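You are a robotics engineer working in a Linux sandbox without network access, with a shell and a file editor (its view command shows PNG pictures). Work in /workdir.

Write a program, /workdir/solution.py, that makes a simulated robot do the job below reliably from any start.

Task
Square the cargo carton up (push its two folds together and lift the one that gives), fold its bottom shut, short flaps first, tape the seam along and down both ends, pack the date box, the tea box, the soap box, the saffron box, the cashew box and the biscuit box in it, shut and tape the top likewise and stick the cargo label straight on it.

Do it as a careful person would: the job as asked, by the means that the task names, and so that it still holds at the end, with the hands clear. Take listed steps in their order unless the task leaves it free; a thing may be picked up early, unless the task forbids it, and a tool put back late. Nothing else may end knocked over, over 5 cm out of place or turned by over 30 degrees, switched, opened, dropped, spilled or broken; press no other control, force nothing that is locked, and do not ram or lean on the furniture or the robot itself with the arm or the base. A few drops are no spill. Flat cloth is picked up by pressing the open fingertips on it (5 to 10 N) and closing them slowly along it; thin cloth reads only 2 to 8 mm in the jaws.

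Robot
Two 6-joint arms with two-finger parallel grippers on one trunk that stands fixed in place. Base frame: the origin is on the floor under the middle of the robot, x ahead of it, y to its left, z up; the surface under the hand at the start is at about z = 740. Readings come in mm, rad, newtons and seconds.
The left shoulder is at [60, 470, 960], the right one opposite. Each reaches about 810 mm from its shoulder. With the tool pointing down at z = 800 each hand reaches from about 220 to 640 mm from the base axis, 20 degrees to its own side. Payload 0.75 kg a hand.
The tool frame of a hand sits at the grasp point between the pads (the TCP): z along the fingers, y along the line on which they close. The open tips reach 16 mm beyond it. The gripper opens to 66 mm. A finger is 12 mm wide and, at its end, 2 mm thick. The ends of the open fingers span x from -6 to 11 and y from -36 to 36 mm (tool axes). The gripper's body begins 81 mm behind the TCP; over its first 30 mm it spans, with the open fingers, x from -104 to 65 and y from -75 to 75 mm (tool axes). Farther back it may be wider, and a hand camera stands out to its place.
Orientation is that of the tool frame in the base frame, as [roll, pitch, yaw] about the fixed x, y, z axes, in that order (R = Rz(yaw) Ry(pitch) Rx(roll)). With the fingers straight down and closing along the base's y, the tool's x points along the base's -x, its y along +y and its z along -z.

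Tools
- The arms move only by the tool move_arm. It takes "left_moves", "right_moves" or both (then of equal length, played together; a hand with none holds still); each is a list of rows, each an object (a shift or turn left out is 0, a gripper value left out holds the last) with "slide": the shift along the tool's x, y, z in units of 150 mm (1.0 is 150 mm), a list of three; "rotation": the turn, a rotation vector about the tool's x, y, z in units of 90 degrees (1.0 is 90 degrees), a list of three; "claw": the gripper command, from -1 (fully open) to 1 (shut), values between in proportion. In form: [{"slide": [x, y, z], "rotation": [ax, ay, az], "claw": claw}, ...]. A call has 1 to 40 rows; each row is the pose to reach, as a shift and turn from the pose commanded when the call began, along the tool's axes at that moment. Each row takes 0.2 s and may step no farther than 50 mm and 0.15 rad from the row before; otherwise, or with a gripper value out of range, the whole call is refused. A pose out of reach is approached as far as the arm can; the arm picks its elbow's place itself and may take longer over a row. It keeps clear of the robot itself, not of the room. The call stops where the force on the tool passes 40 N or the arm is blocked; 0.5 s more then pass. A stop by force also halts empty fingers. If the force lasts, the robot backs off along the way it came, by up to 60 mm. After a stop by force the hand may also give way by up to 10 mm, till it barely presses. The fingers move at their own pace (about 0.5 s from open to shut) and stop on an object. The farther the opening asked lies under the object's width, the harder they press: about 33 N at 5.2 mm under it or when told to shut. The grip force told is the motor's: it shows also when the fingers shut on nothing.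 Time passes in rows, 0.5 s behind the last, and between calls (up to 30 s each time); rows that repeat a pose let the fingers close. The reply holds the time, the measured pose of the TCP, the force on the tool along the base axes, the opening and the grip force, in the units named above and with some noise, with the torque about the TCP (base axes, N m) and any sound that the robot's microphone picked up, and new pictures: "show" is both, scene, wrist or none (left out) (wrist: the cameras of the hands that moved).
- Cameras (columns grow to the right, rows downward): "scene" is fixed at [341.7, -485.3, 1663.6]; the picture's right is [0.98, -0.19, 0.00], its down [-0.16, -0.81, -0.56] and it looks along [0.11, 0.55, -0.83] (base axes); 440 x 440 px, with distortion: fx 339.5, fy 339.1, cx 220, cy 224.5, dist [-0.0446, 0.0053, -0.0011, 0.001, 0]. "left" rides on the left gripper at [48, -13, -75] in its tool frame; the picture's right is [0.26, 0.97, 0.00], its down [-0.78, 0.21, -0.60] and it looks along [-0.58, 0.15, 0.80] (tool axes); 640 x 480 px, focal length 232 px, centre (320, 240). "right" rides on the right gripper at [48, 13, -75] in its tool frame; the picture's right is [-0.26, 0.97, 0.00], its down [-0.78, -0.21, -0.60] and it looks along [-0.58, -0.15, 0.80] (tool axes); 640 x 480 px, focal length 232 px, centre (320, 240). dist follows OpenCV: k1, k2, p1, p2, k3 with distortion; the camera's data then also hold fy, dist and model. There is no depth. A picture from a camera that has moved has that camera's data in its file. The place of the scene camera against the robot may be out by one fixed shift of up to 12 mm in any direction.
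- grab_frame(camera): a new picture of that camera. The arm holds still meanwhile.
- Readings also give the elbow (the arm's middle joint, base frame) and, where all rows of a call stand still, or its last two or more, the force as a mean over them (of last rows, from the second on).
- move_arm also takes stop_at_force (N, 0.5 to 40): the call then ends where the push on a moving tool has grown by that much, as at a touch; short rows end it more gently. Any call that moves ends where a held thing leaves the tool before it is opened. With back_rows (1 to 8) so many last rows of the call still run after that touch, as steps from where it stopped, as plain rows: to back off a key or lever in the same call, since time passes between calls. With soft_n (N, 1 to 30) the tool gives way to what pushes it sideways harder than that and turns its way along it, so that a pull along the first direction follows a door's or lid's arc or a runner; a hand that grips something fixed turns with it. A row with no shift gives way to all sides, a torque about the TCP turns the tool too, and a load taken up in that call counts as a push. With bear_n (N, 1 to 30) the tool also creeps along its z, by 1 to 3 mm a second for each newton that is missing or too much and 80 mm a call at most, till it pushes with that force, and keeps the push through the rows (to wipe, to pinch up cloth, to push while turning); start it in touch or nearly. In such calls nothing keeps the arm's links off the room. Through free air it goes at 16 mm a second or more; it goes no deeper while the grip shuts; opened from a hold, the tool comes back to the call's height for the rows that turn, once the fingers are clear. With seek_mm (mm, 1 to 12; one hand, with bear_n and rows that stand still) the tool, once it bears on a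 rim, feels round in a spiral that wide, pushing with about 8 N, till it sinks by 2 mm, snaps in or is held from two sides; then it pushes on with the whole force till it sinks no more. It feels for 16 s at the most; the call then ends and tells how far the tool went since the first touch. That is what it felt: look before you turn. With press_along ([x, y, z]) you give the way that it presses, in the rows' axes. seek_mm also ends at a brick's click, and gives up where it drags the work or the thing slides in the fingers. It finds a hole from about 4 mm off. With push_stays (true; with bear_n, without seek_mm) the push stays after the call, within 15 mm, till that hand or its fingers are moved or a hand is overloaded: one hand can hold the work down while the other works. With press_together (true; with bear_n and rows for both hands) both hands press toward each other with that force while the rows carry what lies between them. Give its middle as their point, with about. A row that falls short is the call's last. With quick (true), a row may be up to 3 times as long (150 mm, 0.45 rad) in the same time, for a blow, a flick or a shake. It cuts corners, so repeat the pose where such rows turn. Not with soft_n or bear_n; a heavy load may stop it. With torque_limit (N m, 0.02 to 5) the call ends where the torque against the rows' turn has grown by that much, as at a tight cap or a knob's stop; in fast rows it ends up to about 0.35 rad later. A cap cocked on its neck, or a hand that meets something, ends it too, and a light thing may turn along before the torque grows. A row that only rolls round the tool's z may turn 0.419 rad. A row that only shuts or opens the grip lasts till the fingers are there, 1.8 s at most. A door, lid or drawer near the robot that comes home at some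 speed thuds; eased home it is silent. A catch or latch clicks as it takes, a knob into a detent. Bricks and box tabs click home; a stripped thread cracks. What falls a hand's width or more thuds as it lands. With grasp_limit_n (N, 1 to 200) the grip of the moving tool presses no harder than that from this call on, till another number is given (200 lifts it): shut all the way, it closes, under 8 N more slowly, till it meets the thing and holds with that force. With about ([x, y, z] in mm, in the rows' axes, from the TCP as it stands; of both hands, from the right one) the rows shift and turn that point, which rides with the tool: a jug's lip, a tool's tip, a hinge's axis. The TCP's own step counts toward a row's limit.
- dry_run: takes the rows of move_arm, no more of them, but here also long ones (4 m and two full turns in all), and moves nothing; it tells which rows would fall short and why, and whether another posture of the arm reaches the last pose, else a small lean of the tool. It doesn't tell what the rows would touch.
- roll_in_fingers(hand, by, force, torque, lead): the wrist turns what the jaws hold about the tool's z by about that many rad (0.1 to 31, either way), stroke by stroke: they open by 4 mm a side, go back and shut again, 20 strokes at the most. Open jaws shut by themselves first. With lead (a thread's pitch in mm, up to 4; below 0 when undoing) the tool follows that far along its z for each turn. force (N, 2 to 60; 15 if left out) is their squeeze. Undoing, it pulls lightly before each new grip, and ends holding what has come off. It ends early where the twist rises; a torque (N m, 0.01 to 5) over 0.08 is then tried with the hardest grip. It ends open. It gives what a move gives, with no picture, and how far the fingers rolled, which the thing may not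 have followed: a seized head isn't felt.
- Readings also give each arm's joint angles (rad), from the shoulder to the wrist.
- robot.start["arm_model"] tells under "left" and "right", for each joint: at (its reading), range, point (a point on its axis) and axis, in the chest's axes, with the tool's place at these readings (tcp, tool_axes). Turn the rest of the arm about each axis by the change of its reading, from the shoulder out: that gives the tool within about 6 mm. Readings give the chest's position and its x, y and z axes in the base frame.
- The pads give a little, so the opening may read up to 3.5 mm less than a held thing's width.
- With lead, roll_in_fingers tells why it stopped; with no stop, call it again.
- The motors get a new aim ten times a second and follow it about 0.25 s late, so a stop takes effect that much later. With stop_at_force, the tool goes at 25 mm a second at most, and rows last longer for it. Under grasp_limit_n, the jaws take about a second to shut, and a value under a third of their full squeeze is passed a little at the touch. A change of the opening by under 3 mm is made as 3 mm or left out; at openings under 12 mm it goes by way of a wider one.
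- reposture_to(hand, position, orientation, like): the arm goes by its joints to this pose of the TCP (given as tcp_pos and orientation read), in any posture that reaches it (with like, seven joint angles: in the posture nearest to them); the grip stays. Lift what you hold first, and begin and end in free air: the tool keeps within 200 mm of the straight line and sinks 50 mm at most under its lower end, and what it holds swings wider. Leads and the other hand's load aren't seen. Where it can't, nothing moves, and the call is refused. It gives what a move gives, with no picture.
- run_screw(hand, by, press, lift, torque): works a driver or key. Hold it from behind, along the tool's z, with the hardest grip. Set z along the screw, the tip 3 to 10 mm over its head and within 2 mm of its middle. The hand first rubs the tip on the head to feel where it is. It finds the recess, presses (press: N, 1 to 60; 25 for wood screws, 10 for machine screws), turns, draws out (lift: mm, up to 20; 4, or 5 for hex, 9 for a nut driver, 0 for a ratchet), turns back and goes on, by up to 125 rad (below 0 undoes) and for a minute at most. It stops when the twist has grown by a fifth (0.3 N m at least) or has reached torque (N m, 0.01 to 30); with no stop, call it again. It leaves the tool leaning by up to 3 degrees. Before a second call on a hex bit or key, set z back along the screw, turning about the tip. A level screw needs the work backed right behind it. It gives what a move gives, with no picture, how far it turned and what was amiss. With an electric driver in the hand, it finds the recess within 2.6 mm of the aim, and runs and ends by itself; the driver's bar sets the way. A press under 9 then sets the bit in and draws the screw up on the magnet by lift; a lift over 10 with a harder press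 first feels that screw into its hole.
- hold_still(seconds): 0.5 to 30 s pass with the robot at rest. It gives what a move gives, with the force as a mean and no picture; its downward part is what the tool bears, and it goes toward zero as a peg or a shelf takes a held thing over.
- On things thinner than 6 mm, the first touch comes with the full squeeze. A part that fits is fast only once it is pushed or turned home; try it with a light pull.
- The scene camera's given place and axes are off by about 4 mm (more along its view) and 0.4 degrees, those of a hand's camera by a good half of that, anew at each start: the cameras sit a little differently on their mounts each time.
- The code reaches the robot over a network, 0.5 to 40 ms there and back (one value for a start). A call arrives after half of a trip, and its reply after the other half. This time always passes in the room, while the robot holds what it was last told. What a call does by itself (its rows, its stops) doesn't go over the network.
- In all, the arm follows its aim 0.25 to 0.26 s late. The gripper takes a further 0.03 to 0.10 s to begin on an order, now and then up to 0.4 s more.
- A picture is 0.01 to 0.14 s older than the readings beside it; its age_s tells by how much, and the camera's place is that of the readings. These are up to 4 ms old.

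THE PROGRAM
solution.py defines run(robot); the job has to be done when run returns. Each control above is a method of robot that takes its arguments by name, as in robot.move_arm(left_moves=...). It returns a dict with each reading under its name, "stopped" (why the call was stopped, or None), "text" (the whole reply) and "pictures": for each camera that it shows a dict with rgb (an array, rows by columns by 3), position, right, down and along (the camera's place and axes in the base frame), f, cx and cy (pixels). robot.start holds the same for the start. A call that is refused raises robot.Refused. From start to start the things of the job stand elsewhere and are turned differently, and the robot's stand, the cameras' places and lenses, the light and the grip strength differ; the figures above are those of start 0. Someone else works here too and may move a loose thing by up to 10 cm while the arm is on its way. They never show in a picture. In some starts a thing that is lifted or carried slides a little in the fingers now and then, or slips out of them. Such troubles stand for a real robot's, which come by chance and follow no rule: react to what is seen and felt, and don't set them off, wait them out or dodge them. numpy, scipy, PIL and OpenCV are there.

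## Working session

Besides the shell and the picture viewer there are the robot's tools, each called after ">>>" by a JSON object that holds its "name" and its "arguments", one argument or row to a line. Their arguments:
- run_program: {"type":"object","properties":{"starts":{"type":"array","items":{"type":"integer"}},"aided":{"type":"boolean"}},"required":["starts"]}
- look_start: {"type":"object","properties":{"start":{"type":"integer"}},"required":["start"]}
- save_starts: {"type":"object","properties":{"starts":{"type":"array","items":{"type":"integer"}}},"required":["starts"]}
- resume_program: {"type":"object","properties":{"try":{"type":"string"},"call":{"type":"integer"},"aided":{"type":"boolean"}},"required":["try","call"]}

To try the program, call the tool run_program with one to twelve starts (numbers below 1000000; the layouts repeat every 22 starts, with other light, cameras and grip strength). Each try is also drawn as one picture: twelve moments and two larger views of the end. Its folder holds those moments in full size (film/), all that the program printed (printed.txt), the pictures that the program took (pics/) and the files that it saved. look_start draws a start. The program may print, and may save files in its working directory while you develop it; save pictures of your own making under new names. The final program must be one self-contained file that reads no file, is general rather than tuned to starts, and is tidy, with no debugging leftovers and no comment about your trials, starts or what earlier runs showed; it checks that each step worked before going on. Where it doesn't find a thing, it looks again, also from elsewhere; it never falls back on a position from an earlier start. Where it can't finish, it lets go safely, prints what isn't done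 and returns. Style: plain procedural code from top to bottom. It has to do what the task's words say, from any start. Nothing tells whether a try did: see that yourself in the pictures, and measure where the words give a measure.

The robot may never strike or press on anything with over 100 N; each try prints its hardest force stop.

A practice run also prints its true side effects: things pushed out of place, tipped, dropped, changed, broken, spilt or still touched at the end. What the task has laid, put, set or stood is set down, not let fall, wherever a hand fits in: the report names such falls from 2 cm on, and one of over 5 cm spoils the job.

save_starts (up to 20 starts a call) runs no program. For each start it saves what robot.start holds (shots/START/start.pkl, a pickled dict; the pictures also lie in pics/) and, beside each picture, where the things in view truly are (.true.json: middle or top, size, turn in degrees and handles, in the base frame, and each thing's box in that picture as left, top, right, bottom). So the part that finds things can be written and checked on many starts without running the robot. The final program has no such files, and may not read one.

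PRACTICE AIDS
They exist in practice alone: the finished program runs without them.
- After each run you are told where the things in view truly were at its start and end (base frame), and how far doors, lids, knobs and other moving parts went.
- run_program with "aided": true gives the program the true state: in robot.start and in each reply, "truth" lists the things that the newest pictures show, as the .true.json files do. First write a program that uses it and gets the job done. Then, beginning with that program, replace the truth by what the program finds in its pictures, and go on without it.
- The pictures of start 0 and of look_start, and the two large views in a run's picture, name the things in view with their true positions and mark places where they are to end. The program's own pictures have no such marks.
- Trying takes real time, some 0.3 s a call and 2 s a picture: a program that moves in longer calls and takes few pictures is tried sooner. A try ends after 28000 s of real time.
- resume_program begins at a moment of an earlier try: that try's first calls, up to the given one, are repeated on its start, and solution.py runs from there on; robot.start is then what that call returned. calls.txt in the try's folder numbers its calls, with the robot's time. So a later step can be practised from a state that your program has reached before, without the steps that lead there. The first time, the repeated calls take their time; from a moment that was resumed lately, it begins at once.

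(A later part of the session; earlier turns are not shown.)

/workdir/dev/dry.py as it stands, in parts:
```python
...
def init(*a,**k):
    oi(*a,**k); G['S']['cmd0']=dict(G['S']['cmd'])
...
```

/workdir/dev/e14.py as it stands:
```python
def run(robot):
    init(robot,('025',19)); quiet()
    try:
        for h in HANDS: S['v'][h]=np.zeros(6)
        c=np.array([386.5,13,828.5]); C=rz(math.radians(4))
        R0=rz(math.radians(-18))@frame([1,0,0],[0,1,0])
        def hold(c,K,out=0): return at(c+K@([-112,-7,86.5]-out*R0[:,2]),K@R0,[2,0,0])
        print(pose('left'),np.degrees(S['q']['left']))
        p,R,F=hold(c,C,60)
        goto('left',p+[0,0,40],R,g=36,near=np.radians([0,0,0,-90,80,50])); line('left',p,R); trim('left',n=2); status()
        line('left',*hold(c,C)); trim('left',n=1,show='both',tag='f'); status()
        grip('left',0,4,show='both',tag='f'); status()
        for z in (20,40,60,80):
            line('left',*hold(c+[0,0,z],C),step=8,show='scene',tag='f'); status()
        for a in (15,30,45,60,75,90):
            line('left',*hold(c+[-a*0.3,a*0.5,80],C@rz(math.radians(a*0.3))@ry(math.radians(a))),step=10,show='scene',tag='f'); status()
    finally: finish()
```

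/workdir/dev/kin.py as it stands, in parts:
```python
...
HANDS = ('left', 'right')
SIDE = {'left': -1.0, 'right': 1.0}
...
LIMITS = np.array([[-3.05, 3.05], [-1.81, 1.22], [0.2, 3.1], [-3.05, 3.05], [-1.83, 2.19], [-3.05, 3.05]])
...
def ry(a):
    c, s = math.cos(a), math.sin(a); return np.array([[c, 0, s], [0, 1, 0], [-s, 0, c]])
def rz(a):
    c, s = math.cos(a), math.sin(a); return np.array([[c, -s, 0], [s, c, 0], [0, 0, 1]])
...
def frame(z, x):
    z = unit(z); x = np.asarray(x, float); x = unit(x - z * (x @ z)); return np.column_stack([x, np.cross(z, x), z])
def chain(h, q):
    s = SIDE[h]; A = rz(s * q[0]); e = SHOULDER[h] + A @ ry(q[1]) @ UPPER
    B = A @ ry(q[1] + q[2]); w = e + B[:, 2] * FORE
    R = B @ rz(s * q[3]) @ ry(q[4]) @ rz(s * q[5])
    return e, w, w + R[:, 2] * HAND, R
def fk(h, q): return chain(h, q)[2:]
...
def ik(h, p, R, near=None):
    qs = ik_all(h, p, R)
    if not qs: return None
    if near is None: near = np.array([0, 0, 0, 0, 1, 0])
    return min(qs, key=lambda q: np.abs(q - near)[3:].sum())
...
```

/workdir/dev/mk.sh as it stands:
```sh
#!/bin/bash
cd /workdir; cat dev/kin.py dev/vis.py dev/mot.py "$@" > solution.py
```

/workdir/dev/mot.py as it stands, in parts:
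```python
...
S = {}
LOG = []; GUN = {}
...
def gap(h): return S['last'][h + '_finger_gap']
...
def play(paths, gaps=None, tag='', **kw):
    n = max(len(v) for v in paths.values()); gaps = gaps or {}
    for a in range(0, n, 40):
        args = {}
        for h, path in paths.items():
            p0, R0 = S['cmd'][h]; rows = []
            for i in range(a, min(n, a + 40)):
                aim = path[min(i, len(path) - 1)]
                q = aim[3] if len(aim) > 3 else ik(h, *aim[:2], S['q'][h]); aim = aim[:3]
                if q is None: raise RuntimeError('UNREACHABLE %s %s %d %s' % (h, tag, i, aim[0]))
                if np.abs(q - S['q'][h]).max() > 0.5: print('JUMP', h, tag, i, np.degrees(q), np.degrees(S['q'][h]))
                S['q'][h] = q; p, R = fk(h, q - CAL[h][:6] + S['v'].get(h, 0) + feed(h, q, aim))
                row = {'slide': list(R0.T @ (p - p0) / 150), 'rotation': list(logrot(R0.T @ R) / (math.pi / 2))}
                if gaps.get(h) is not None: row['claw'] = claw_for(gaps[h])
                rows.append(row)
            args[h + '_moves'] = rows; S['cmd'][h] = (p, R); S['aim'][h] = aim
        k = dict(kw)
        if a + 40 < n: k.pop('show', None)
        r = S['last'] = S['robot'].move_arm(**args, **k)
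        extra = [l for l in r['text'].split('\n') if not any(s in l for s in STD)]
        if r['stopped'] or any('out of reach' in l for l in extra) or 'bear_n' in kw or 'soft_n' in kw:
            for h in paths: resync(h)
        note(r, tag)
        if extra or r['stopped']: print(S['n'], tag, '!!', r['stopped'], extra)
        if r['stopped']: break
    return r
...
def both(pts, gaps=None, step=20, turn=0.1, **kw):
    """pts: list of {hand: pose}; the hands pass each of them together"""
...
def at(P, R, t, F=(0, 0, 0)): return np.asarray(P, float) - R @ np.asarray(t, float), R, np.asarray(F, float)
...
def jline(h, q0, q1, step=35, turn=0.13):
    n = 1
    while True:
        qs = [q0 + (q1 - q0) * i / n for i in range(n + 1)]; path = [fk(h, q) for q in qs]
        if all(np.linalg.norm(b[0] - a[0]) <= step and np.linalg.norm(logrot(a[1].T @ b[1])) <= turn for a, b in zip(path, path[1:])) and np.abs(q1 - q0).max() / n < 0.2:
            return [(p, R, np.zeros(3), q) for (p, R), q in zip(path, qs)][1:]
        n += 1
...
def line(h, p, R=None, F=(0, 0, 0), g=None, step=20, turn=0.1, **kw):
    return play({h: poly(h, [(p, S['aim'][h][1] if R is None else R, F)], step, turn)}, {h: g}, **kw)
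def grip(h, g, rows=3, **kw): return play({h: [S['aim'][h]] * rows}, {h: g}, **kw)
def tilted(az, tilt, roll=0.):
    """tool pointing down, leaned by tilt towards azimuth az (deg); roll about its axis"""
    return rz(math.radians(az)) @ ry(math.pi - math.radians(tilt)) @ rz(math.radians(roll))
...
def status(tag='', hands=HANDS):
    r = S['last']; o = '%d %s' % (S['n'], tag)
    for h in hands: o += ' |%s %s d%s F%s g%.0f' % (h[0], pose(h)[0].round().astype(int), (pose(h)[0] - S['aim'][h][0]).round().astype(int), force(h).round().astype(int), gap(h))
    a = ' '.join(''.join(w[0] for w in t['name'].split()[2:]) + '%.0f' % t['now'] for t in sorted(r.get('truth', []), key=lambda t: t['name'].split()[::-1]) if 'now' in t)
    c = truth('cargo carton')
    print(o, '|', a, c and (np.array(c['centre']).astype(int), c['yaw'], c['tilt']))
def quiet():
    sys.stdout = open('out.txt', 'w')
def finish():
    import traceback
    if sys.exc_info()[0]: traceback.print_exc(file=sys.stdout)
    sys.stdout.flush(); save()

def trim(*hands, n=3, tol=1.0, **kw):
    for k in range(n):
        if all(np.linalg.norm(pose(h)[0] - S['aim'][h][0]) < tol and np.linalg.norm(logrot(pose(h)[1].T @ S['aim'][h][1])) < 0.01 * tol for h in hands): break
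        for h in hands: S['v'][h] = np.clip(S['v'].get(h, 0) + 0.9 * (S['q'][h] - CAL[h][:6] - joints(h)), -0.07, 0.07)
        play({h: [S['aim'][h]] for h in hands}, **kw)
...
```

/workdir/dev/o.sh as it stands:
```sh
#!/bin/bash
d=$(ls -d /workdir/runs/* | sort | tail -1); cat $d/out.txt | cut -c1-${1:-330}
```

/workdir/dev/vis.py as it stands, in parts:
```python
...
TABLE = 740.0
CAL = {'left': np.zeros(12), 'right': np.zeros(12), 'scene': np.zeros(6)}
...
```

View /workdir/v.png

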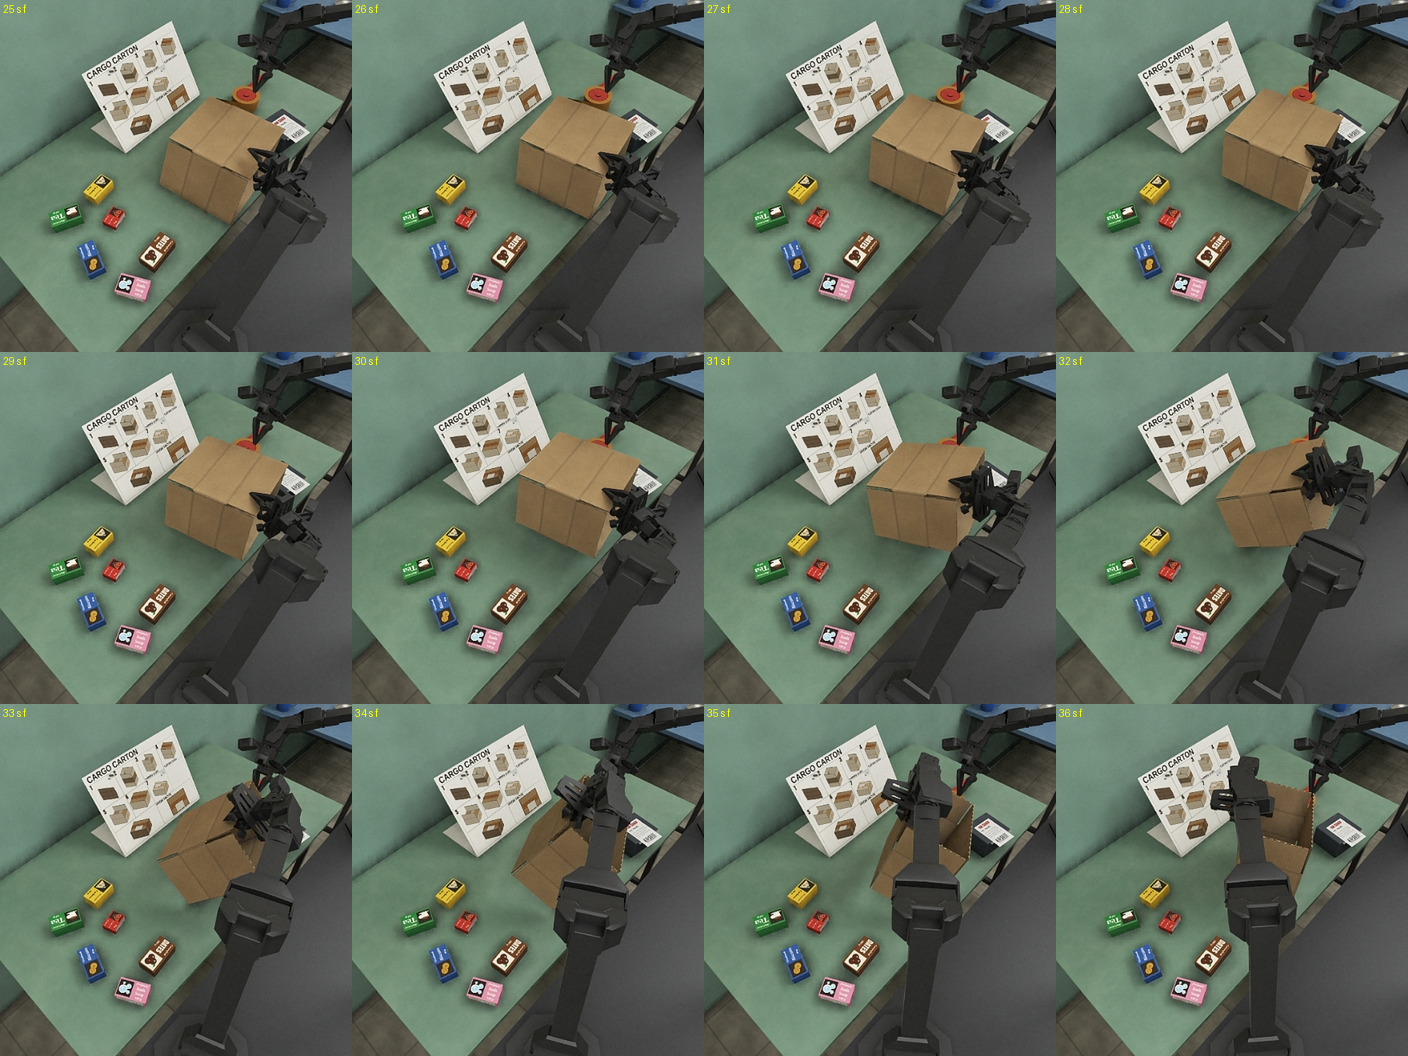

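```bash
cd /workdir
cat > dev/e15.py <<'E'
def run(robot):
    init(robot,('029',36)); quiet()
    try:
        R0=rz(math.radians(-18))@frame([1,0,0],[0,1,0])
        def hold(c,K,out=0): return at(c+K@([-112,-7,86.5]-out*R0[:,2]),K@R0,[2,0,0])
        K=ry(math.radians(88))
        line('left',*hold(np.array([390,20,905]),K),step=10,show='scene',tag='f'); status()
        line('left',*hold(np.array([390,20,872]),ry(math.pi/2)),step=6,show='scene',tag='f'); status()
        grip('left',36,4,show='scene',tag='f'); status()
        line('left',*hold(np.array([390,20,872]),ry(math.pi/2),70),show='scene',tag='f'); status()
        for t in S['last']['truth']:
            if 'carton' in t['name']: print(t)
    finally: finish()
E
dev/mk.sh dev/e15.py; python dev/dry.py 18 -v 2>&1 | cut -c1-150 | grep -i -E "dry|error|unreach"
```

```text
    if q is None: raise RuntimeError('UNREACHABLE %s %s %d %s' % (h, tag, i, aim[0]))
RuntimeError: UNREACHABLE left f 8 [ 469.1   19.5 1020.6]
  File "/workdir/dev/dry.py", line 45, in <module>
    if q is None: raise RuntimeError('UNREACHABLE %s %s %d %s' % (h, tag, i, aim[0]))
RuntimeError: UNREACHABLE left f 8 [ 469.1   19.5 1020.6]
```

```bash
cd /workdir; sed -i 's/\[390,20,/[355,30,/g' dev/e15.py; sed -i 's/ry(math.pi\/2),70),show/ry(math.pi\/2),45),show/' dev/e15.py; dev/mk.sh dev/e15.py; python dev/dry.py 18 -v 2>&1 | cut -c1-150 | grep -i -E "dry|error|unreach"
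```

```text
  dry 37 left 8 [ 45.  41.  36.  17.  86. -42.] min q4 72
  dry 38 left 7 [ 44.  41.  42.  19.  81. -43.] min q4 81
  dry 39 left 4 [ 44.  41.  42.  19.  81. -43.] min q4 81
  dry 40 left 3 [ 43.  40.  35.  19.  89. -42.] min q4 84
```

>>> {"name": "resume_program", "arguments": {
  "try": "029_start18",
  "call": 36,
  "aided": true
}}

```text
start 18: the program ran to its end; ended at 86 s after 4 calls; force stops 0; side effects: none; picture: runs/030_start18/film.png
truly, at the start (base frame, mm): cargo carton middle [383.0, 102.0, 742.0], turned -86.0 degrees; date box middle [331.0, 334.0, 758.0], turned 96.0 degrees; cargo carton inside top [339.0, 99.0, 828.0], turned -86.0 degrees; tea box middle [611.0, 442.0, 760.0], turned 66.0 degrees; soap box middle [308.0, 450.0, 755.0], turned -153.0 degrees; saffron box middle [509.0, 342.0, 751.0], turned -74.0 degrees; cashew box middle [619.0, 307.0, 759.0], turned 99.0 degrees; biscuit box middle [452.0, 475.0, 757.0], turned -20.0 degrees; cargo label middle [292.0, -286.0, 815.0], turned -101.0 degrees; cargo carton back bottom flap middle [300.0, -74.0, 752.0], turned to 0.0 degrees (shut 90.0, open 0.0); cargo carton back wall middle [394.0, -68.0, 752.0], turned to 178.0 degrees (shut 90.0, open 0.0); cargo carton front bottom flap middle [289.0, 96.0, 742.0], turned to 0.0 degrees (shut 90.0, open 0.0); cargo carton left bottom flap middle [291.0, 131.0, 749.0], turned to 0.0 degrees (shut 90.0, open 0.0); cargo carton left wall middle [381.0, 137.0, 749.0], turned to 2.0 degrees (shut 90.0, open 0.0); cargo carton back top flap middle [488.0, -62.0, 752.0], turned to 0.0 degrees (shut 90.0, open 0.0); cargo carton front top flap middle [477.0, 108.0, 742.0], turned to 0.0 degrees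 (shut 90.0, open 0.0)
truly, at the end (base frame, mm): cargo carton middle [277.0, -4.0, 876.0], turned -89.0 degrees; date box middle [331.0, 334.0, 758.0], turned 96.0 degrees; cargo carton inside top [364.0, -2.0, 921.0], turned -89.0 degrees; tea box middle [611.0, 442.0, 760.0], turned 66.0 degrees; soap box middle [308.0, 450.0, 755.0], turned -153.0 degrees; saffron box middle [509.0, 342.0, 751.0], turned -74.0 degrees; cashew box middle [619.0, 307.0, 759.0], turned 99.0 degrees; biscuit box middle [452.0, 475.0, 757.0], turned -20.0 degrees; cargo label middle [290.0, -285.0, 815.0], turned -99.0 degrees; cargo carton right bottom flap middle [365.0, -135.0, 966.0], turned to 0.1 degrees (shut 90.0, open 0.0); cargo carton back bottom flap middle [449.0, -23.0, 970.0], turned to 0.3 degrees (shut 90.0, open 0.0); cargo carton right wall middle [366.0, -135.0, 876.0], turned to 82.3 degrees (shut 90.0, open 0.0); cargo carton left bottom flap middle [361.0, 108.0, 966.0], turned to 0.3 degrees (shut 90.0, open 0.0); cargo carton back wall middle [449.0, -23.0, 876.0], turned to 97.7 degrees (shut 90.0, open 0.0); cargo carton front bottom flap middle [277.0, -4.0, 970.0], turned to 0.0 degrees (shut 90.0, open 0.0); cargo carton left wall middle [361.0, 108.0, 876.0], turned to 82.3 degrees (shut 90.0, open 0.0)
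truly, parts that move: cargo carton back bottom flap turns from 90 (shut) to 0 (open) degrees: 0 at the start, -3.1 to 1 on the way, 0.3 at the end; cargo carton back wall turns from 90 (shut) to 0 (open) degrees: 178 at the start, 95 to 178 on the way, 97.7 at the end; cargo carton front bottom flap turns from 90 (shut) to 0 (open) degrees: 0 at the start, 0 to 0 on the way, 0 at the end; cargo carton left bottom flap turns from 90 (shut) to 0 (open) degrees: 0 at the start, 0 to 0.4 on the way, 0.3 at the end; cargo carton left wall turns from 90 (shut) to 0 (open) degrees: 2 at the start, 2 to 85 on the way, 82.3 at the end; cargo carton back top flap turns from 90 (shut) to 0 (open) degrees: 0 at the start, 0 to 0 on the way, 0 at the end; cargo carton front top flap turns from 90 (shut) to 0 (open) degrees: 0 at the start, 0 to 0 on the way, 0 at the end; cargo carton right wall turns from 90 (shut) to 0 (open) degrees: 85 at the start, 68 to 85 on the way, 82.3 at the end
```

```bash
cd /workdir; dev/o.sh 400; python dev/mont.py - 4 0.8 scene
```

```text
37  |l [ 440   22 1021] d[3 0 1] F[-6  5 -3] g2 |r [ 400 -191  988] d[ -1  -2 -10] F[0 0 0] g0 | bbf-3 fbf0 lbf0 rbf-0 bw97 lw83 rw83 (array([281,  -5, 899]), -88.0, 84)
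38  |l [443  16 994] d[ 1 -5  9] F[2 0 3] g2 |r [ 400 -191  988] d[ -1  -2 -10] F[1 0 0] g0 | bbf0 fbf0 lbf0 rbf-0 bw98 lw82 rw82 (array([276,  -8, 887]), -89.0, 89)
39  |l [443  17 990] d[ 1 -4  5] F[ 2 -2  2] g36 |r [ 400 -191  988] d[ -1  -2 -10] F[1 0 0] g0 | bbf0 fbf0 lbf0 rbf0 bw98 lw82 rw82 (array([277,  -4, 876]), -89.0, 90)
40  |l [ 441   31 1030] d[ 0 -4  3] F[-6  6 -3] g36 |r [ 400 -191  988] d[ -1  -2 -10] F[1 0 0] g0 | bbf0 fbf0 lbf0 rbf0 bw98 lw82 rw82 (array([277,  -4, 876]), -89.0, 90)
{'name': 'cargo carton', 'centre': [277.0, -4.0, 876.0], 'size': [240.0, 101.0, 4.0], 'yaw': -89.0, 'tilt': 90, 'foot_top_z': [826.0, 927.0]}
{'name': 'cargo carton inside', 'top': [364.0, -2.0, 921.0], 'size': [228.0, 158.0], 'yaw': -89.0}
{'name': 'cargo carton right bottom flap', 'centre': [365.0, -135.0, 966.0], 'handles': [[338.0, -132.0, 1001.0]], 'moves': 'turns', 'axis': [-0.99, 0.11, 0.0], 'pivot': [365.0, -135.0, 923.0], 'now': 0.1, 'shut_open': [90.0, 0.0]}
{'name': 'cargo carton back bottom flap', 'centre': [449.0, -23.0, 970.0], 'handles': [[450.0, -62.0, 1005.0]], 'moves': 'turns', 'axis': [0.02, -1.0, 0.0], 'pivot': [449.0, -23.0, 927.0], 'now': 0.3, 'shut_open': [90.0, 0.0]}
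{'name': 'cargo carton right wall', 'centre': [366.0, -135.0, 876.0], 'moves': 'turns', 'axis': [0.0, 0.0, 1.0], 'pivot': [281.0, -124.0, 876.0], 'now': 82.3, 'shut_open': [90.0, 0.0]}
{'name': 'cargo carton left bottom flap', 'centre': [361.0, 108.0, 966.0], 'handles': [[388.0, 105.0, 1001.0]], 'moves': 'turns', 'axis': [0.99, -0.11, 0.0], 'pivot': [361.0, 108.0, 923.0], 'now': 0.3, 'shut_open': [90.0, 0.0]}
{'name': 'cargo carton back wall', 'centre': [449.0, -23.0, 876.0], 'moves': 'turns', 'axis': [0.0, 0.0, 1.0], 'pivot': [450.0, -143.0, 876.0], 'now': 97.7, 'shut_open': [90.0, 0.0]}
{'name': 'cargo carton front bottom flap', 'centre': [277.0, -4.0, 970.0], 'handles': [[276.0, 35.0, 1005.0]], 'moves': 'turns', 'axis': [-0.02, 1.0, 0.0], 'pivot': [277.0, -4.0, 927.0], 'now': 0.0, 'shut_open': [90.0, 0.0]}
{'name': 'cargo carton left wall', 'centre': [361.0, 108.0, 876.0], 'moves': 'turns', 'axis': [0.0, 0.0, 1.0], 'pivot': [445.0, 97.0, 876.0], 'now': 82.3, 'shut_open': [90.0, 0.0]}
/workdir/runs/030_start18 4 (1408, 352)
```

View /workdir/v.png

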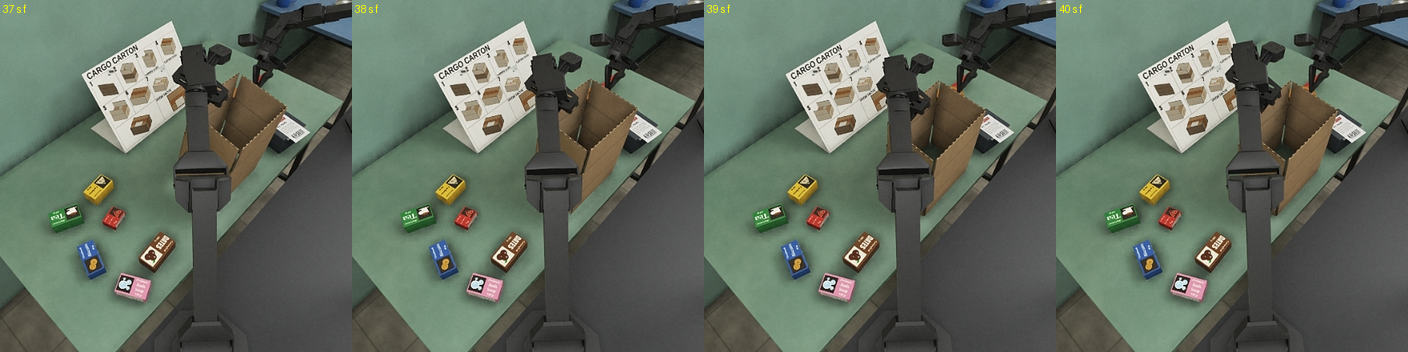

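```bash
cd /workdir; cat > dev/world.py <<'E'
UP = np.array([0., 0., 1.])
ROOM = {'table': [(np.array([600., 0, TABLE - 50]), np.eye(3), np.array([500., 1000, 50]))], 'plinth': [(np.array([-15., 0, 733]), np.eye(3), np.array([200., 700, 100]))]}
def side_of(skew, k):
    """Wall k (0, 2: ends; 1, 3: long) in the carton's frame: middle of the card, outward way, half length, half height."""
    s = 1 if k < 2 else -1
    if k % 2: n, m = np.array([0., s, 0]), s * 85 * np.array([math.sin(skew), math.cos(skew), 0])
    else: n, m = s * np.array([math.cos(skew), -math.sin(skew), 0]), np.array([s * 120., 0, 0])
    return m + 1.75 * n, n, (85, 120)[k % 2], (46.8, 50.8)[k % 2]
def carton_blocks(c, R, skew=0., up=(0, 0, 0, 0), down=(0, 0, 0, 0)):
    out = []
    for k in range(4):
        m, n, w, hz = side_of(skew, k); t = np.cross(UP, n)
        out.append((c + R @ m, R @ np.column_stack([n, t, UP]), np.array([1.75, w + 1.5, hz])))
        for s, a in ((1, up[k]), (-1, down[k])):
            d = s * math.cos(a) * UP - math.sin(a) * n
            out.append((c + R @ (m + s * hz * UP + 43 * d), R @ np.column_stack([np.cross(t, d), t, d]), np.array([1.75, w - 2, 43])))
    return out
def balls(h, q, opening):
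    e, w, p, R = chain(h, q); g = opening / 2
    tool = [(0, y, -95, 23) for y in (-58, -29, 0, 29, 58)] + [(52, 13 * SIDE[h], -84, 21), (-68, 0, -102, 26), (-95, 0, -108, 28), (0, 0, -130, 34), (0, 0, -165, 34), (0, 0, -200, 36)]
    tool += [(x, s * (g + y), z, r) for s in (-1, 1) for x, y, z, r in ((2, 1, 11, 6), (2, 3, -4, 9), (1, 5, -22, 13), (8, 9, -44, 14), (-7, 9, -44, 14), (13, 12, -66, 16), (-13, 12, -66, 16))]
    tool = np.array(tool, float)
    return np.vstack([p + tool[:, :3] @ R.T, e + np.outer(np.linspace(0, 0.88, 8), w - e)]), np.r_[tool[:, 3], np.full(8, 38.)]
def distances(P, blocks):
    c, R, s = (np.array(x) for x in zip(*blocks))
    d = np.abs(np.einsum('nbi,bij->nbj', P[:, None] - c, R)) - s
    return np.linalg.norm(np.maximum(d, 0), axis=2) + np.minimum(d.max(2), 0)
def clearance(h, q, opening=None, without=()):
    P, r = balls(h, q, gap(h) if opening is None else opening); o = HANDS[h == 'left']
    if h in HELD:
        p, R = fk(h, q); P, r = np.vstack([P, p + HELD[h][:, :3] @ R.T]), np.r_[r, HELD[h][:, 3]]
    Q, s = balls(o, S['q'][o], gap(o))
    if o in HELD:
        p, R = fk(o, S['q'][o]); Q, s = np.vstack([Q, p + HELD[o][:, :3] @ R.T]), np.r_[s, HELD[o][:, 3]]
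    a = (distances(P, [b for k, v in ROOM.items() if k not in without for b in v]).min(1) - r).min()
    return min(a, (np.linalg.norm(P[:, None] - Q, axis=2) - r[:, None] - s).min() - 10)
HELD = {}
WEIGHT = np.array([1.5, 1.5, 1.2, 0.5, 0.7, 0.3])
def cross_wrist(h, q0, q1):
    b0, b1 = q0[4] - CAL[h][4], q1[4] - CAL[h][4]
    if b0 * b1 > 0: return [q1]
    a, b = (q0 + (q1 - q0) * np.clip((b0 - np.sign(b0) * e) / (b0 - b1), 0, 1) for e in (0.17, -0.17))
    u, v = max(abs(b0) - 0.17, 1e-6), max(abs(b1) - 0.17, 1e-6)
    a[[3, 5]] = b[[3, 5]] = (q0 + (q1 - q0) * u / (u + v))[[3, 5]]
    m = (a + b) / 2; m[4] = CAL[h][4]; e = np.sign(b0) * 0.06 * np.eye(6)[4]
    return [a, m + e, m - e, b, q1]
def route(h, q1, opening=None, margin=30):
    q0 = S['q'][h]; rng = np.random.default_rng(0); ends = clearance(h, q0, opening), clearance(h, q1, opening); best = None
    for k in range(400):
        spread = min(0.15 + k / 150, 1.0)
        via = [] if k == 0 else [np.clip(q0 + (q1 - q0) * f + rng.normal(size=6) * spread * [0.4, 0.3, 0.4, 0.6, 0.5, 0.5] - [0, 0.4 * spread, 0, 0, 0, 0], LIMITS[:, 0] + 0.15, LIMITS[:, 1] - 0.15) for f in ((0.5,), (0.15, 0.85), (0.1,), (0.9,))[k % 4]]
        if any(abs(q[4] - CAL[h][4]) < 0.25 or q[2] < 0.5 or q[2] > 2.6 for q in via): continue
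        way = [q0]
        for q in via + [q1]: way += cross_wrist(h, way[-1], q)
        path = [x for a, b in zip(way, way[1:]) for x in jline(h, a, b)]; worst = 0
        for x in path:
            near = [np.abs((x[3] - q) * WEIGHT).sum() * 50 for q in (q0, q1)]
            worst = min(worst, clearance(h, x[3], opening) - min(margin, ends[0] - 3 + near[0], ends[1] - 3 + near[1]))
            if best and worst * 10 - len(path) < best[0]: break
        else: best = (worst * 10 - len(path), path, worst)
        if best[2] == 0 and (k == 0 or k > 30): break
    if best[2] < 0: print('route', h, 'short by %.0f' % -best[2], np.round(ends))
    return best[1]
def travel(h, p, R, F=None, g=None, near=None, **kw):
    q = ik(h, p, R, S['q'][h] if near is None else near)
    if q is None: raise RuntimeError('no ik %s %s' % (h, p))
    S['v'][h] = np.zeros(6)
    return play({h: route(h, q, None if g is None else max(g, gap(h)))}, {h: g}, **kw)
def truth_carton(up='bottom'):
    """standing carton from the truth: centre, axes, skew, upper flap angles"""
    T = {}
    for e in LOG + [S['last']]: T.update({t['name']: t for t in e.get('truth', [])})
    c = T['cargo carton']; yaw = math.radians(c['yaw']); th = math.radians([T[n]['now'] for n in T if n.endswith(('left wall', 'right wall'))][0])
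    return T
E
cat > dev/mk.sh <<'E'
#!/bin/bash
cd /workdir; cat dev/kin.py dev/vis.py dev/mot.py dev/world.py "$@" > solution.py
E
cat > dev/e16.py <<'E'
def run(robot):
    init(robot,('030',40)); quiet()
    try:
        c=np.array([363.2,-13.5,876.]); B=rz(math.radians(91)); sk=math.radians(7.7)
        ROOM['carton']=carton_blocks(c,B,sk)
        print([b[0] for b in ROOM['carton'][::3]])
        def fp(k,phi,r,tilt,F=0,off=0):
            m,n,w,hz=side_of(sk,k); a=math.radians(phi); d=math.cos(a)*UP-math.sin(a)*n; o=math.sin(a)*UP+math.cos(a)*n
            N=B@n; R=tilted(math.degrees(math.atan2(-N[1],-N[0])),tilt,0)
            return at(c+B@(m+hz*UP+r*d+(2+off)*o),R,[-2,0,16],-F*(B@o))
        K={'left':0,'right':2}
        for h in HANDS: travel(h,*fp(K[h],0,65,45,off=25),g=0)
        trim('left','right',n=2,show='both',tag='f'); status()
        for phi in (0,10,20,35,50,70,90):
            both([{h:fp(K[h],phi,65,45) for h in HANDS}],step=5,show='scene',tag='f'); status(str(phi))
        both([{h:fp(K[h],phi,65,45,off=5) for h in HANDS} for phi in (70,50,30,10)],step=8,show='scene',tag='f'); status()
    finally: finish()
E
dev/mk.sh dev/e16.py; time python dev/dry.py 18 -v 2>&1 | cut -c1-250 | grep -v "|"
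```

```text
[array([361.3, 108.2, 876. ]), array([277. ,  -3.6, 876. ]), array([ 365.1, -135.2,  876. ]), array([449.4, -23.4, 876. ])]
  dry 41 left 17 [ 28.   5. 106.  56.  57. -90.] min q4 49
41  !! None ['']
  dry 42 right 12 [ 30.  -2. 116.  48.  46. -83.] min q4 46
42  !! None ['']
  dry 43 left 6 [ 31.   7. 104.  56.  55. -87.] min q4 55
  dry 43 right 6 [ 34.   1. 113.  47.  44. -80.] min q4 44
43 f !! None ['']
  dry 44 left 3 [ 33.   8. 103.  55.  54. -85.] min q4 54
  dry 44 right 3 [ 35.   2. 112.  46.  43. -79.] min q4 43
44 f !! None ['']
  dry 45 left 3 [ 34.   9. 102.  55.  53. -84.] min q4 53
  dry 45 right 3 [ 37.   4. 110.  46.  42. -78.] min q4 42
45 f !! None ['']
  dry 46 left 4 [ 36.  11. 101.  56.  52. -84.] min q4 52
  dry 46 right 4 [ 38.   6. 109.  46.  40. -77.] min q4 40
46 f !! None ['']
  dry 47 left 4 [ 37.  13. 100.  56.  50. -84.] min q4 50
  dry 47 right 4 [ 40.   8. 108.  47.  38. -77.] min q4 38
47 f !! None ['']
  dry 48 left 5 [ 39.  16. 100.  58.  47. -85.] min q4 47
  dry 48 right 5 [ 41.  11. 108.  50.  35. -80.] min q4 35
48 f !! None ['']
  dry 49 left 5 [ 39.  18. 101.  61.  44. -89.] min q4 44
  dry 49 right 5 [ 42.  14. 109.  54.  33. -84.] min q4 33
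49 f !! None ['']
  dry 50 left 13 [ 32.   8. 103.  55.  55. -86.] min q4 45
  dry 50 right 13 [ 35.   2. 112.  47.  43. -79.] min q4 34
50 f !! None ['']
real	0m0.616s
user	0m0.703s
sys	0m0.069s
```

>>> {"name": "resume_program", "arguments": {
  "try": "030_start18",
  "call": 40,
  "aided": true
}}

```text
start 18: the program ran to its end; ended at 107 s after 12 calls; force stops 0; side effects: none; picture: runs/031_start18/film.png
truly, at the start (base frame, mm): cargo carton middle [383.0, 102.0, 742.0], turned -86.0 degrees; date box middle [331.0, 334.0, 758.0], turned 96.0 degrees; cargo carton inside top [339.0, 99.0, 828.0], turned -86.0 degrees; tea box middle [611.0, 442.0, 760.0], turned 66.0 degrees; soap box middle [308.0, 450.0, 755.0], turned -153.0 degrees; saffron box middle [509.0, 342.0, 751.0], turned -74.0 degrees; cashew box middle [619.0, 307.0, 759.0], turned 99.0 degrees; biscuit box middle [452.0, 475.0, 757.0], turned -20.0 degrees; cargo label middle [292.0, -286.0, 815.0], turned -101.0 degrees; cargo carton back bottom flap middle [300.0, -74.0, 752.0], turned to 0.0 degrees (shut 90.0, open 0.0); cargo carton back wall middle [394.0, -68.0, 752.0], turned to 178.0 degrees (shut 90.0, open 0.0); cargo carton front bottom flap middle [289.0, 96.0, 742.0], turned to 0.0 degrees (shut 90.0, open 0.0); cargo carton left bottom flap middle [291.0, 131.0, 749.0], turned to 0.0 degrees (shut 90.0, open 0.0); cargo carton left wall middle [381.0, 137.0, 749.0], turned to 2.0 degrees (shut 90.0, open 0.0); cargo carton back top flap middle [488.0, -62.0, 752.0], turned to 0.0 degrees (shut 90.0, open 0.0); cargo carton front top flap middle [477.0, 108.0, 742.0], turned to 0.0 degrees (shut 90.0, open 0.0)
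truly, at the end (base frame, mm): cargo carton middle [269.0, -17.0, 876.0], turned -88.0 degrees; date box middle [331.0, 334.0, 758.0], turned 96.0 degrees; cargo carton inside top [356.0, -14.0, 921.0], turned -88.0 degrees; tea box middle [611.0, 442.0, 760.0], turned 66.0 degrees; soap box middle [308.0, 450.0, 755.0], turned -153.0 degrees; saffron box middle [509.0, 342.0, 751.0], turned -74.0 degrees; cashew box middle [619.0, 307.0, 759.0], turned 99.0 degrees; biscuit box middle [452.0, 475.0, 757.0], turned -20.0 degrees; cargo label middle [290.0, -285.0, 815.0], turned -99.0 degrees; cargo carton right bottom flap middle [360.0, -112.0, 956.0], turned to 40.8 degrees (shut 90.0, open 0.0); cargo carton left bottom flap middle [351.0, 74.0, 955.0], turned to 42.1 degrees (shut 90.0, open 0.0); cargo carton left wall middle [352.0, 103.0, 876.0], turned to 86.9 degrees (shut 90.0, open 0.0); cargo carton right wall middle [360.0, -140.0, 876.0], turned to 86.9 degrees (shut 90.0, open 0.0); cargo carton back bottom flap middle [444.0, -20.0, 970.0], turned to -1.1 degrees (shut 90.0, open 0.0); cargo carton front bottom flap middle [268.0, -17.0, 970.0], turned to -1.5 degrees (shut 90.0, open 0.0); cargo carton back wall middle [443.0, -20.0, 876.0], turned to 93.1 degrees (shut 90.0, open 0.0)
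truly, parts that move: cargo carton back bottom flap turns from 90 (shut) to 0 (open) degrees: 0 at the start, -6 to 0.3 on the way, -1.1 at the end; cargo carton back wall turns from 90 (shut) to 0 (open) degrees: 178 at the start, 92.4 to 178 on the way, 93.1 at the end; cargo carton front bottom flap turns from 90 (shut) to 0 (open) degrees: 0 at the start, -5.4 to 0 on the way, -1.5 at the end; cargo carton left bottom flap turns from 90 (shut) to 0 (open) degrees: 0 at the start, 0 to 82.7 on the way, 42.1 at the end; cargo carton left wall turns from 90 (shut) to 0 (open) degrees: 2 at the start, 2 to 87.6 on the way, 86.9 at the end; cargo carton back top flap turns from 90 (shut) to 0 (open) degrees: 0 at the start, 0 to 0 on the way, 0 at the end; cargo carton front top flap turns from 90 (shut) to 0 (open) degrees: 0 at the start, 0 to 0 on the way, 0 at the end; cargo carton right bottom flap turns from 90 (shut) to 0 (open) degrees: -0 at the start, -0 to 81.5 on the way, 40.8 at the end
```

```bash
cd /workdir; sed -i "s/if not any(s in l for s in STD)\]/if l and not any(s in l for s in STD)]/" dev/mot.py; dev/o.sh 400; python dev/mont.py - 5 0.65 scene
```

```text
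[array([361.3, 108.2, 876. ]), array([277. ,  -3.6, 876. ]), array([ 365.1, -135.2,  876. ]), array([449.4, -23.4, 876. ])]
44  |l [365 148 997] d[ 0  0 -1] F[-2  1 -1] g0 |r [ 360 -175  998] d[0 0 0] F[ 2  0 -2] g0 | bbf0 fbf0 lbf0 rbf0 bw98 lw82 rw82 (array([277,  -4, 876]), -89.0, 90)
45 0 |l [364 127 996] d[ 1  4 -2] F[-3  2 -1] g0 |r [ 362 -152 1004] d[-1 -2  7] F[-3 -2  0] g0 | bbf0 fbf0 lbf0 rbf0 bw98 lw82 rw82 (array([277,  -4, 876]), -89.0, 90)
46 10 |l [367 119 994] d[ 5  8 -3] F[-4  4  1] g0 |r [ 366 -143 1004] d[ 2 -4  7] F[-3 -4  0] g0 | bbf0 fbf0 lbf6 rbf8 bw98 lw82 rw82 (array([277,  -3, 876]), -89.0, 90)
47 20 |l [370 111 992] d[ 9 11 -3] F[-3  6  1] g0 |r [ 370 -134 1002] d[ 4 -6  7] F[-3 -7  0] g0 | bbf0 fbf0 lbf13 rbf15 bw98 lw82 rw82 (array([277,  -3, 876]), -89.0, 90)
48 35 |l [371  99 985] d[12 13 -2] F[-3  9  2] g0 |r [ 372 -120  996] d[ 4 -7  9] F[-4 -8  2] g0 | bbf-2 fbf-1 lbf26 rbf28 bw98 lw82 rw82 (array([277,  -4, 876]), -89.0, 90)
49 50 |l [370  86 977] d[13 13  1] F[-1  8  3] g0 |r [ 374 -106  986] d[ 5 -6 10] F[-3 -8  2] g0 | bbf-4 fbf-4 lbf41 rbf42 bw97 lw83 rw83 (array([277,  -5, 876]), -88.0, 90)
50 70 |l [373  73 964] d[17 12  7] F[-1  8  9] g0 |r [377 -94 970] d[ 7 -6 13] F[-4 -8  5] g0 | bbf-6 fbf-5 lbf61 rbf63 bw95 lw85 rw85 (array([280, -10, 876]), -88.0, 90)
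51 90 |l [374  64 948] d[19  8 13] F[ 1  6 10] g0 |r [378 -81 954] d[ 7  2 19] F[ 0 -3  5] g0 | bbf-1 fbf-2 lbf83 rbf82 bw92 lw88 rw88 (array([279, -16, 876]), -89.0, 90)
52  |l [366 114 993] d[ 3 -3 -5] F[ 4 -3  0] g0 |r [ 365 -138 1004] d[1 6 6] F[3 3 0] g0 | bbf-1 fbf-2 lbf42 rbf41 bw93 lw87 rw87 (array([269, -17, 876]), -88.0, 90)
/workdir/runs/031_start18 10 (1430, 572)
```

View /workdir/v.png

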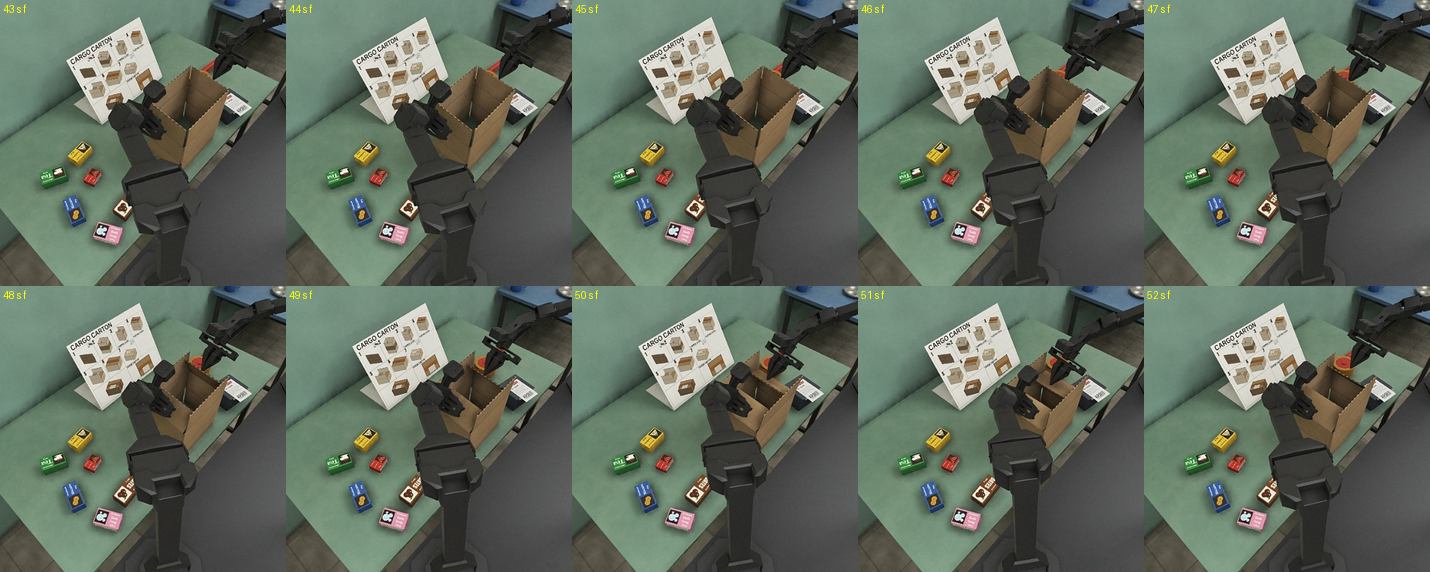

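```bash
cd /workdir; cat > dev/e17.py <<'E'
def run(robot):
    init(robot,('031',52)); quiet()
    try:
        c=np.array([356,-18.5,876.]); B=rz(math.radians(92)); sk=math.radians(3.1)
        ROOM['carton']=carton_blocks(c,B,sk,np.radians([42,0,42,0]))
        def fp(k,phi,r,tilt,F=0,off=0):
            m,n,w,hz=side_of(sk,k); a=math.radians(phi); d=math.cos(a)*UP-math.sin(a)*n; o=math.sin(a)*UP+math.cos(a)*n
            N=B@n; R=tilted(math.degrees(math.atan2(-N[1],-N[0])),tilt,180)
            return at(c+B@(m+hz*UP+r*d+(2+off)*o),R,[4,0,16],-F*(B@o))
        K={'left':0,'right':2}
        for h in HANDS: travel(h,*fp(K[h],42,70,25,off=25),g=0)
        trim('left','right',n=2); status()
        def sweep(a,b,F): both([{h:fp(K[h],phi,70,np.interp(phi,[40,140],[25,17]),F,off=0 if F else 4) for h in HANDS} for phi in np.linspace(a,b,int(abs(b-a)/10)+1)],step=8,show='scene',tag='f'); status('%d'%b)
        sweep(42,90,6); sweep(90,110,6); sweep(110,50,0); sweep(50,130,6); sweep(130,145,6); sweep(145,60,0)
    finally: finish()
E
dev/mk.sh dev/e17.py; time python dev/dry.py 18 -v 2>&1 | cut -c1-250 | grep -v "|"
```

```text
  dry 53 left 26 [ 44.  12.  88.  26.  62. 129.] min q4 54
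  dry 54 right 25 [ 43.   9.  93.  18.  60. 125.] min q4 44
  dry 55 left 12 [ 49.  23.  85.  22.  57. 134.] min q4 57
  dry 55 right 12 [ 49.  20.  91.  14.  53. 130.] min q4 53
  dry 56 left 5 [ 49.  25.  87.  21.  55. 134.] min q4 55
  dry 56 right 5 [ 48.  22.  93.  13.  51. 130.] min q4 51
  dry 57 left 15 [ 46.  16.  86.  25.  60. 131.] min q4 55
  dry 57 right 15 [ 46.  13.  92.  17.  57. 128.] min q4 51
  dry 58 left 20 [ 48.  25.  90.  20.  53. 133.] min q4 53
  dry 58 right 20 [ 47.  22.  96.  12.  49. 129.] min q4 49
  dry 59 left 4 [ 47.  25.  93.  20.  51. 132.] min q4 51
  dry 59 right 4 [ 46.  22.  98.  12.  47. 128.] min q4 47
  dry 60 left 20 [ 47.  18.  85.  24.  59. 133.] min q4 51
  dry 60 right 20 [ 47.  15.  91.  16.  57. 129.] min q4 47
real	0m0.913s
user	0m1.016s
sys	0m0.060s
```

>>> {"name": "resume_program", "arguments": {
  "try": "031_start18",
  "call": 52,
  "aided": true
}}

```text
start 18: the program ran to its end; ended at 139 s after 10 calls; force stops 0; side effects: none; picture: runs/032_start18/film.png
truly, at the start (base frame, mm): cargo carton middle [383.0, 102.0, 742.0], turned -86.0 degrees; date box middle [331.0, 334.0, 758.0], turned 96.0 degrees; cargo carton inside top [339.0, 99.0, 828.0], turned -86.0 degrees; tea box middle [611.0, 442.0, 760.0], turned 66.0 degrees; soap box middle [308.0, 450.0, 755.0], turned -153.0 degrees; saffron box middle [509.0, 342.0, 751.0], turned -74.0 degrees; cashew box middle [619.0, 307.0, 759.0], turned 99.0 degrees; biscuit box middle [452.0, 475.0, 757.0], turned -20.0 degrees; cargo label middle [292.0, -286.0, 815.0], turned -101.0 degrees; cargo carton back bottom flap middle [300.0, -74.0, 752.0], turned to 0.0 degrees (shut 90.0, open 0.0); cargo carton back wall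 middle [394.0, -68.0, 752.0], turned to 178.0 degrees (shut 90.0, open 0.0); cargo carton front bottom flap middle [289.0, 96.0, 742.0], turned to 0.0 degrees (shut 90.0, open 0.0); cargo carton left bottom flap middle [291.0, 131.0, 749.0], turned to 0.0 degrees (shut 90.0, open 0.0); cargo carton left wall middle [381.0, 137.0, 749.0], turned to 2.0 degrees (shut 90.0, open 0.0); cargo carton back top flap middle [488.0, -62.0, 752.0], turned to 0.0 degrees (shut 90.0, open 0.0); cargo carton front top flap middle [477.0, 108.0, 742.0], turned to 0.0 degrees (shut 90.0, open 0.0)
truly, at the end (base frame, mm): cargo carton middle [273.0, -17.0, 876.0], turned -88.0 degrees; date box middle [331.0, 334.0, 758.0], turned 96.0 degrees; cargo carton inside top [359.0, -14.0, 921.0], turned -88.0 degrees; tea box middle [611.0, 442.0, 760.0], turned 66.0 degrees; soap box middle [308.0, 450.0, 755.0], turned -153.0 degrees; saffron box middle [509.0, 342.0, 751.0], turned -74.0 degrees; cashew box middle [619.0, 307.0, 759.0], turned 99.0 degrees; biscuit box middle [452.0, 475.0, 757.0], turned -20.0 degrees; cargo label middle [290.0, -285.0, 815.0], turned -99.0 degrees; cargo carton right bottom flap middle [364.0, -97.0, 932.0], turned to 78.5 degrees (shut 90.0, open 0.0); cargo carton left bottom flap middle [355.0, 62.0, 932.0], turned to 78.1 degrees (shut 90.0, open 0.0); cargo carton back bottom flap middle [447.0, -18.0, 970.0], turned to -1.5 degrees (shut 90.0, open 0.0); cargo carton right wall middle [364.0, -139.0, 876.0], turned to 87.7 degrees (shut 90.0, open 0.0); cargo carton front bottom flap middle [272.0, -17.0, 970.0], turned to -1.5 degrees (shut 90.0, open 0.0); cargo carton left wall middle [356.0, 104.0, 876.0], turned to 87.7 degrees (shut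 90.0, open 0.0); cargo carton back wall middle [446.0, -18.0, 876.0], turned to 92.3 degrees (shut 90.0, open 0.0)
truly, parts that move: cargo carton back bottom flap turns from 90 (shut) to 0 (open) degrees: 0 at the start, -6 to 0.3 on the way, -1.5 at the end; cargo carton back wall turns from 90 (shut) to 0 (open) degrees: 178 at the start, 92.3 to 178 on the way, 92.3 at the end; cargo carton front bottom flap turns from 90 (shut) to 0 (open) degrees: 0 at the start, -5.4 to 0 on the way, -1.5 at the end; cargo carton left bottom flap turns from 90 (shut) to 0 (open) degrees: 0 at the start, 0 to 143.3 on the way, 78.1 at the end; cargo carton left wall turns from 90 (shut) to 0 (open) degrees: 2 at the start, 2 to 87.8 on the way, 87.7 at the end; cargo carton back top flap turns from 90 (shut) to 0 (open) degrees: 0 at the start, 0 to 0 on the way, 0 at the end; cargo carton front top flap turns from 90 (shut) to 0 (open) degrees: 0 at the start, 0 to 0 on the way, 0 at the end; cargo carton right bottom flap turns from 90 (shut) to 0 (open) degrees: -0 at the start, -0 to 142.8 on the way, 78.5 at the end
```

```bash
cd /workdir; dev/o.sh 400; python dev/mont.py - 6 0.55 scene
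```

```text
56  |l [ 351   85 1006] d[-1 -2  0] F[-1 -1  0] g0 |r [ 361 -124 1005] d[1 0 0] F[-2 -3  0] g0 | bbf-1 fbf-2 lbf42 rbf41 bw93 lw87 rw87 (array([269, -17, 876]), -88.0, 90)
57 90 |l [353  46 935] d[ 3  3 -3] F[-2  4  3] g0 |r [365 -84 935] d[ 4 -4 -3] F[-1 -3  4] g0 | bbf-2 fbf-2 lbf94 rbf96 bw92 lw88 rw88 (array([273, -17, 876]), -88.0, 90)
58 110 |l [356  48 915] d[5 2 0] F[-1  0  4] g0 |r [368 -85 915] d[ 7 -2  1] F[0 0 4] g0 | bbf-2 fbf-2 lbf112 rbf115 bw92 lw88 rw88 (array([274, -17, 876]), -88.0, 90)
59 50 |l [353  59 979] d[ 2 -5 -6] F[ 3 -2  0] g0 |r [365 -96 981] d[ 4  4 -5] F[2 3 0] g0 | bbf-2 fbf-2 lbf59 rbf60 bw92 lw88 rw88 (array([271, -17, 876]), -88.0, 90)
60 130 |l [353  57 894] d[2 0 1] F[ 0 -3  3] g0 |r [365 -93 894] d[4 1 1] F[1 2 2] g0 | lbf131 rbf134 ltf0 rtf-0 bw92 lw88 rw88 (array([275, -17, 876]), -88.0, 90)
61 145 |l [354  66 883] d[ 3 -4  2] F[ 1 -8  7] g0 |r [364 -99 885] d[3 8 4] F[ 2  8 10] g0 | lbf143 rbf143 ltf0 rtf-0 bw92 lw88 rw88 (array([275, -17, 876]), -88.0, 90)
62 60 |l [353  51 970] d[ 2 -5 -6] F[ 3 -4  1] g0 |r [365 -89 971] d[ 4  3 -5] F[2 2 0] g0 | bbf-2 fbf-2 lbf78 rbf78 bw92 lw88 rw88 (array([273, -17, 876]), -88.0, 90)
/workdir/runs/032_start18 6 (1452, 242)
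```

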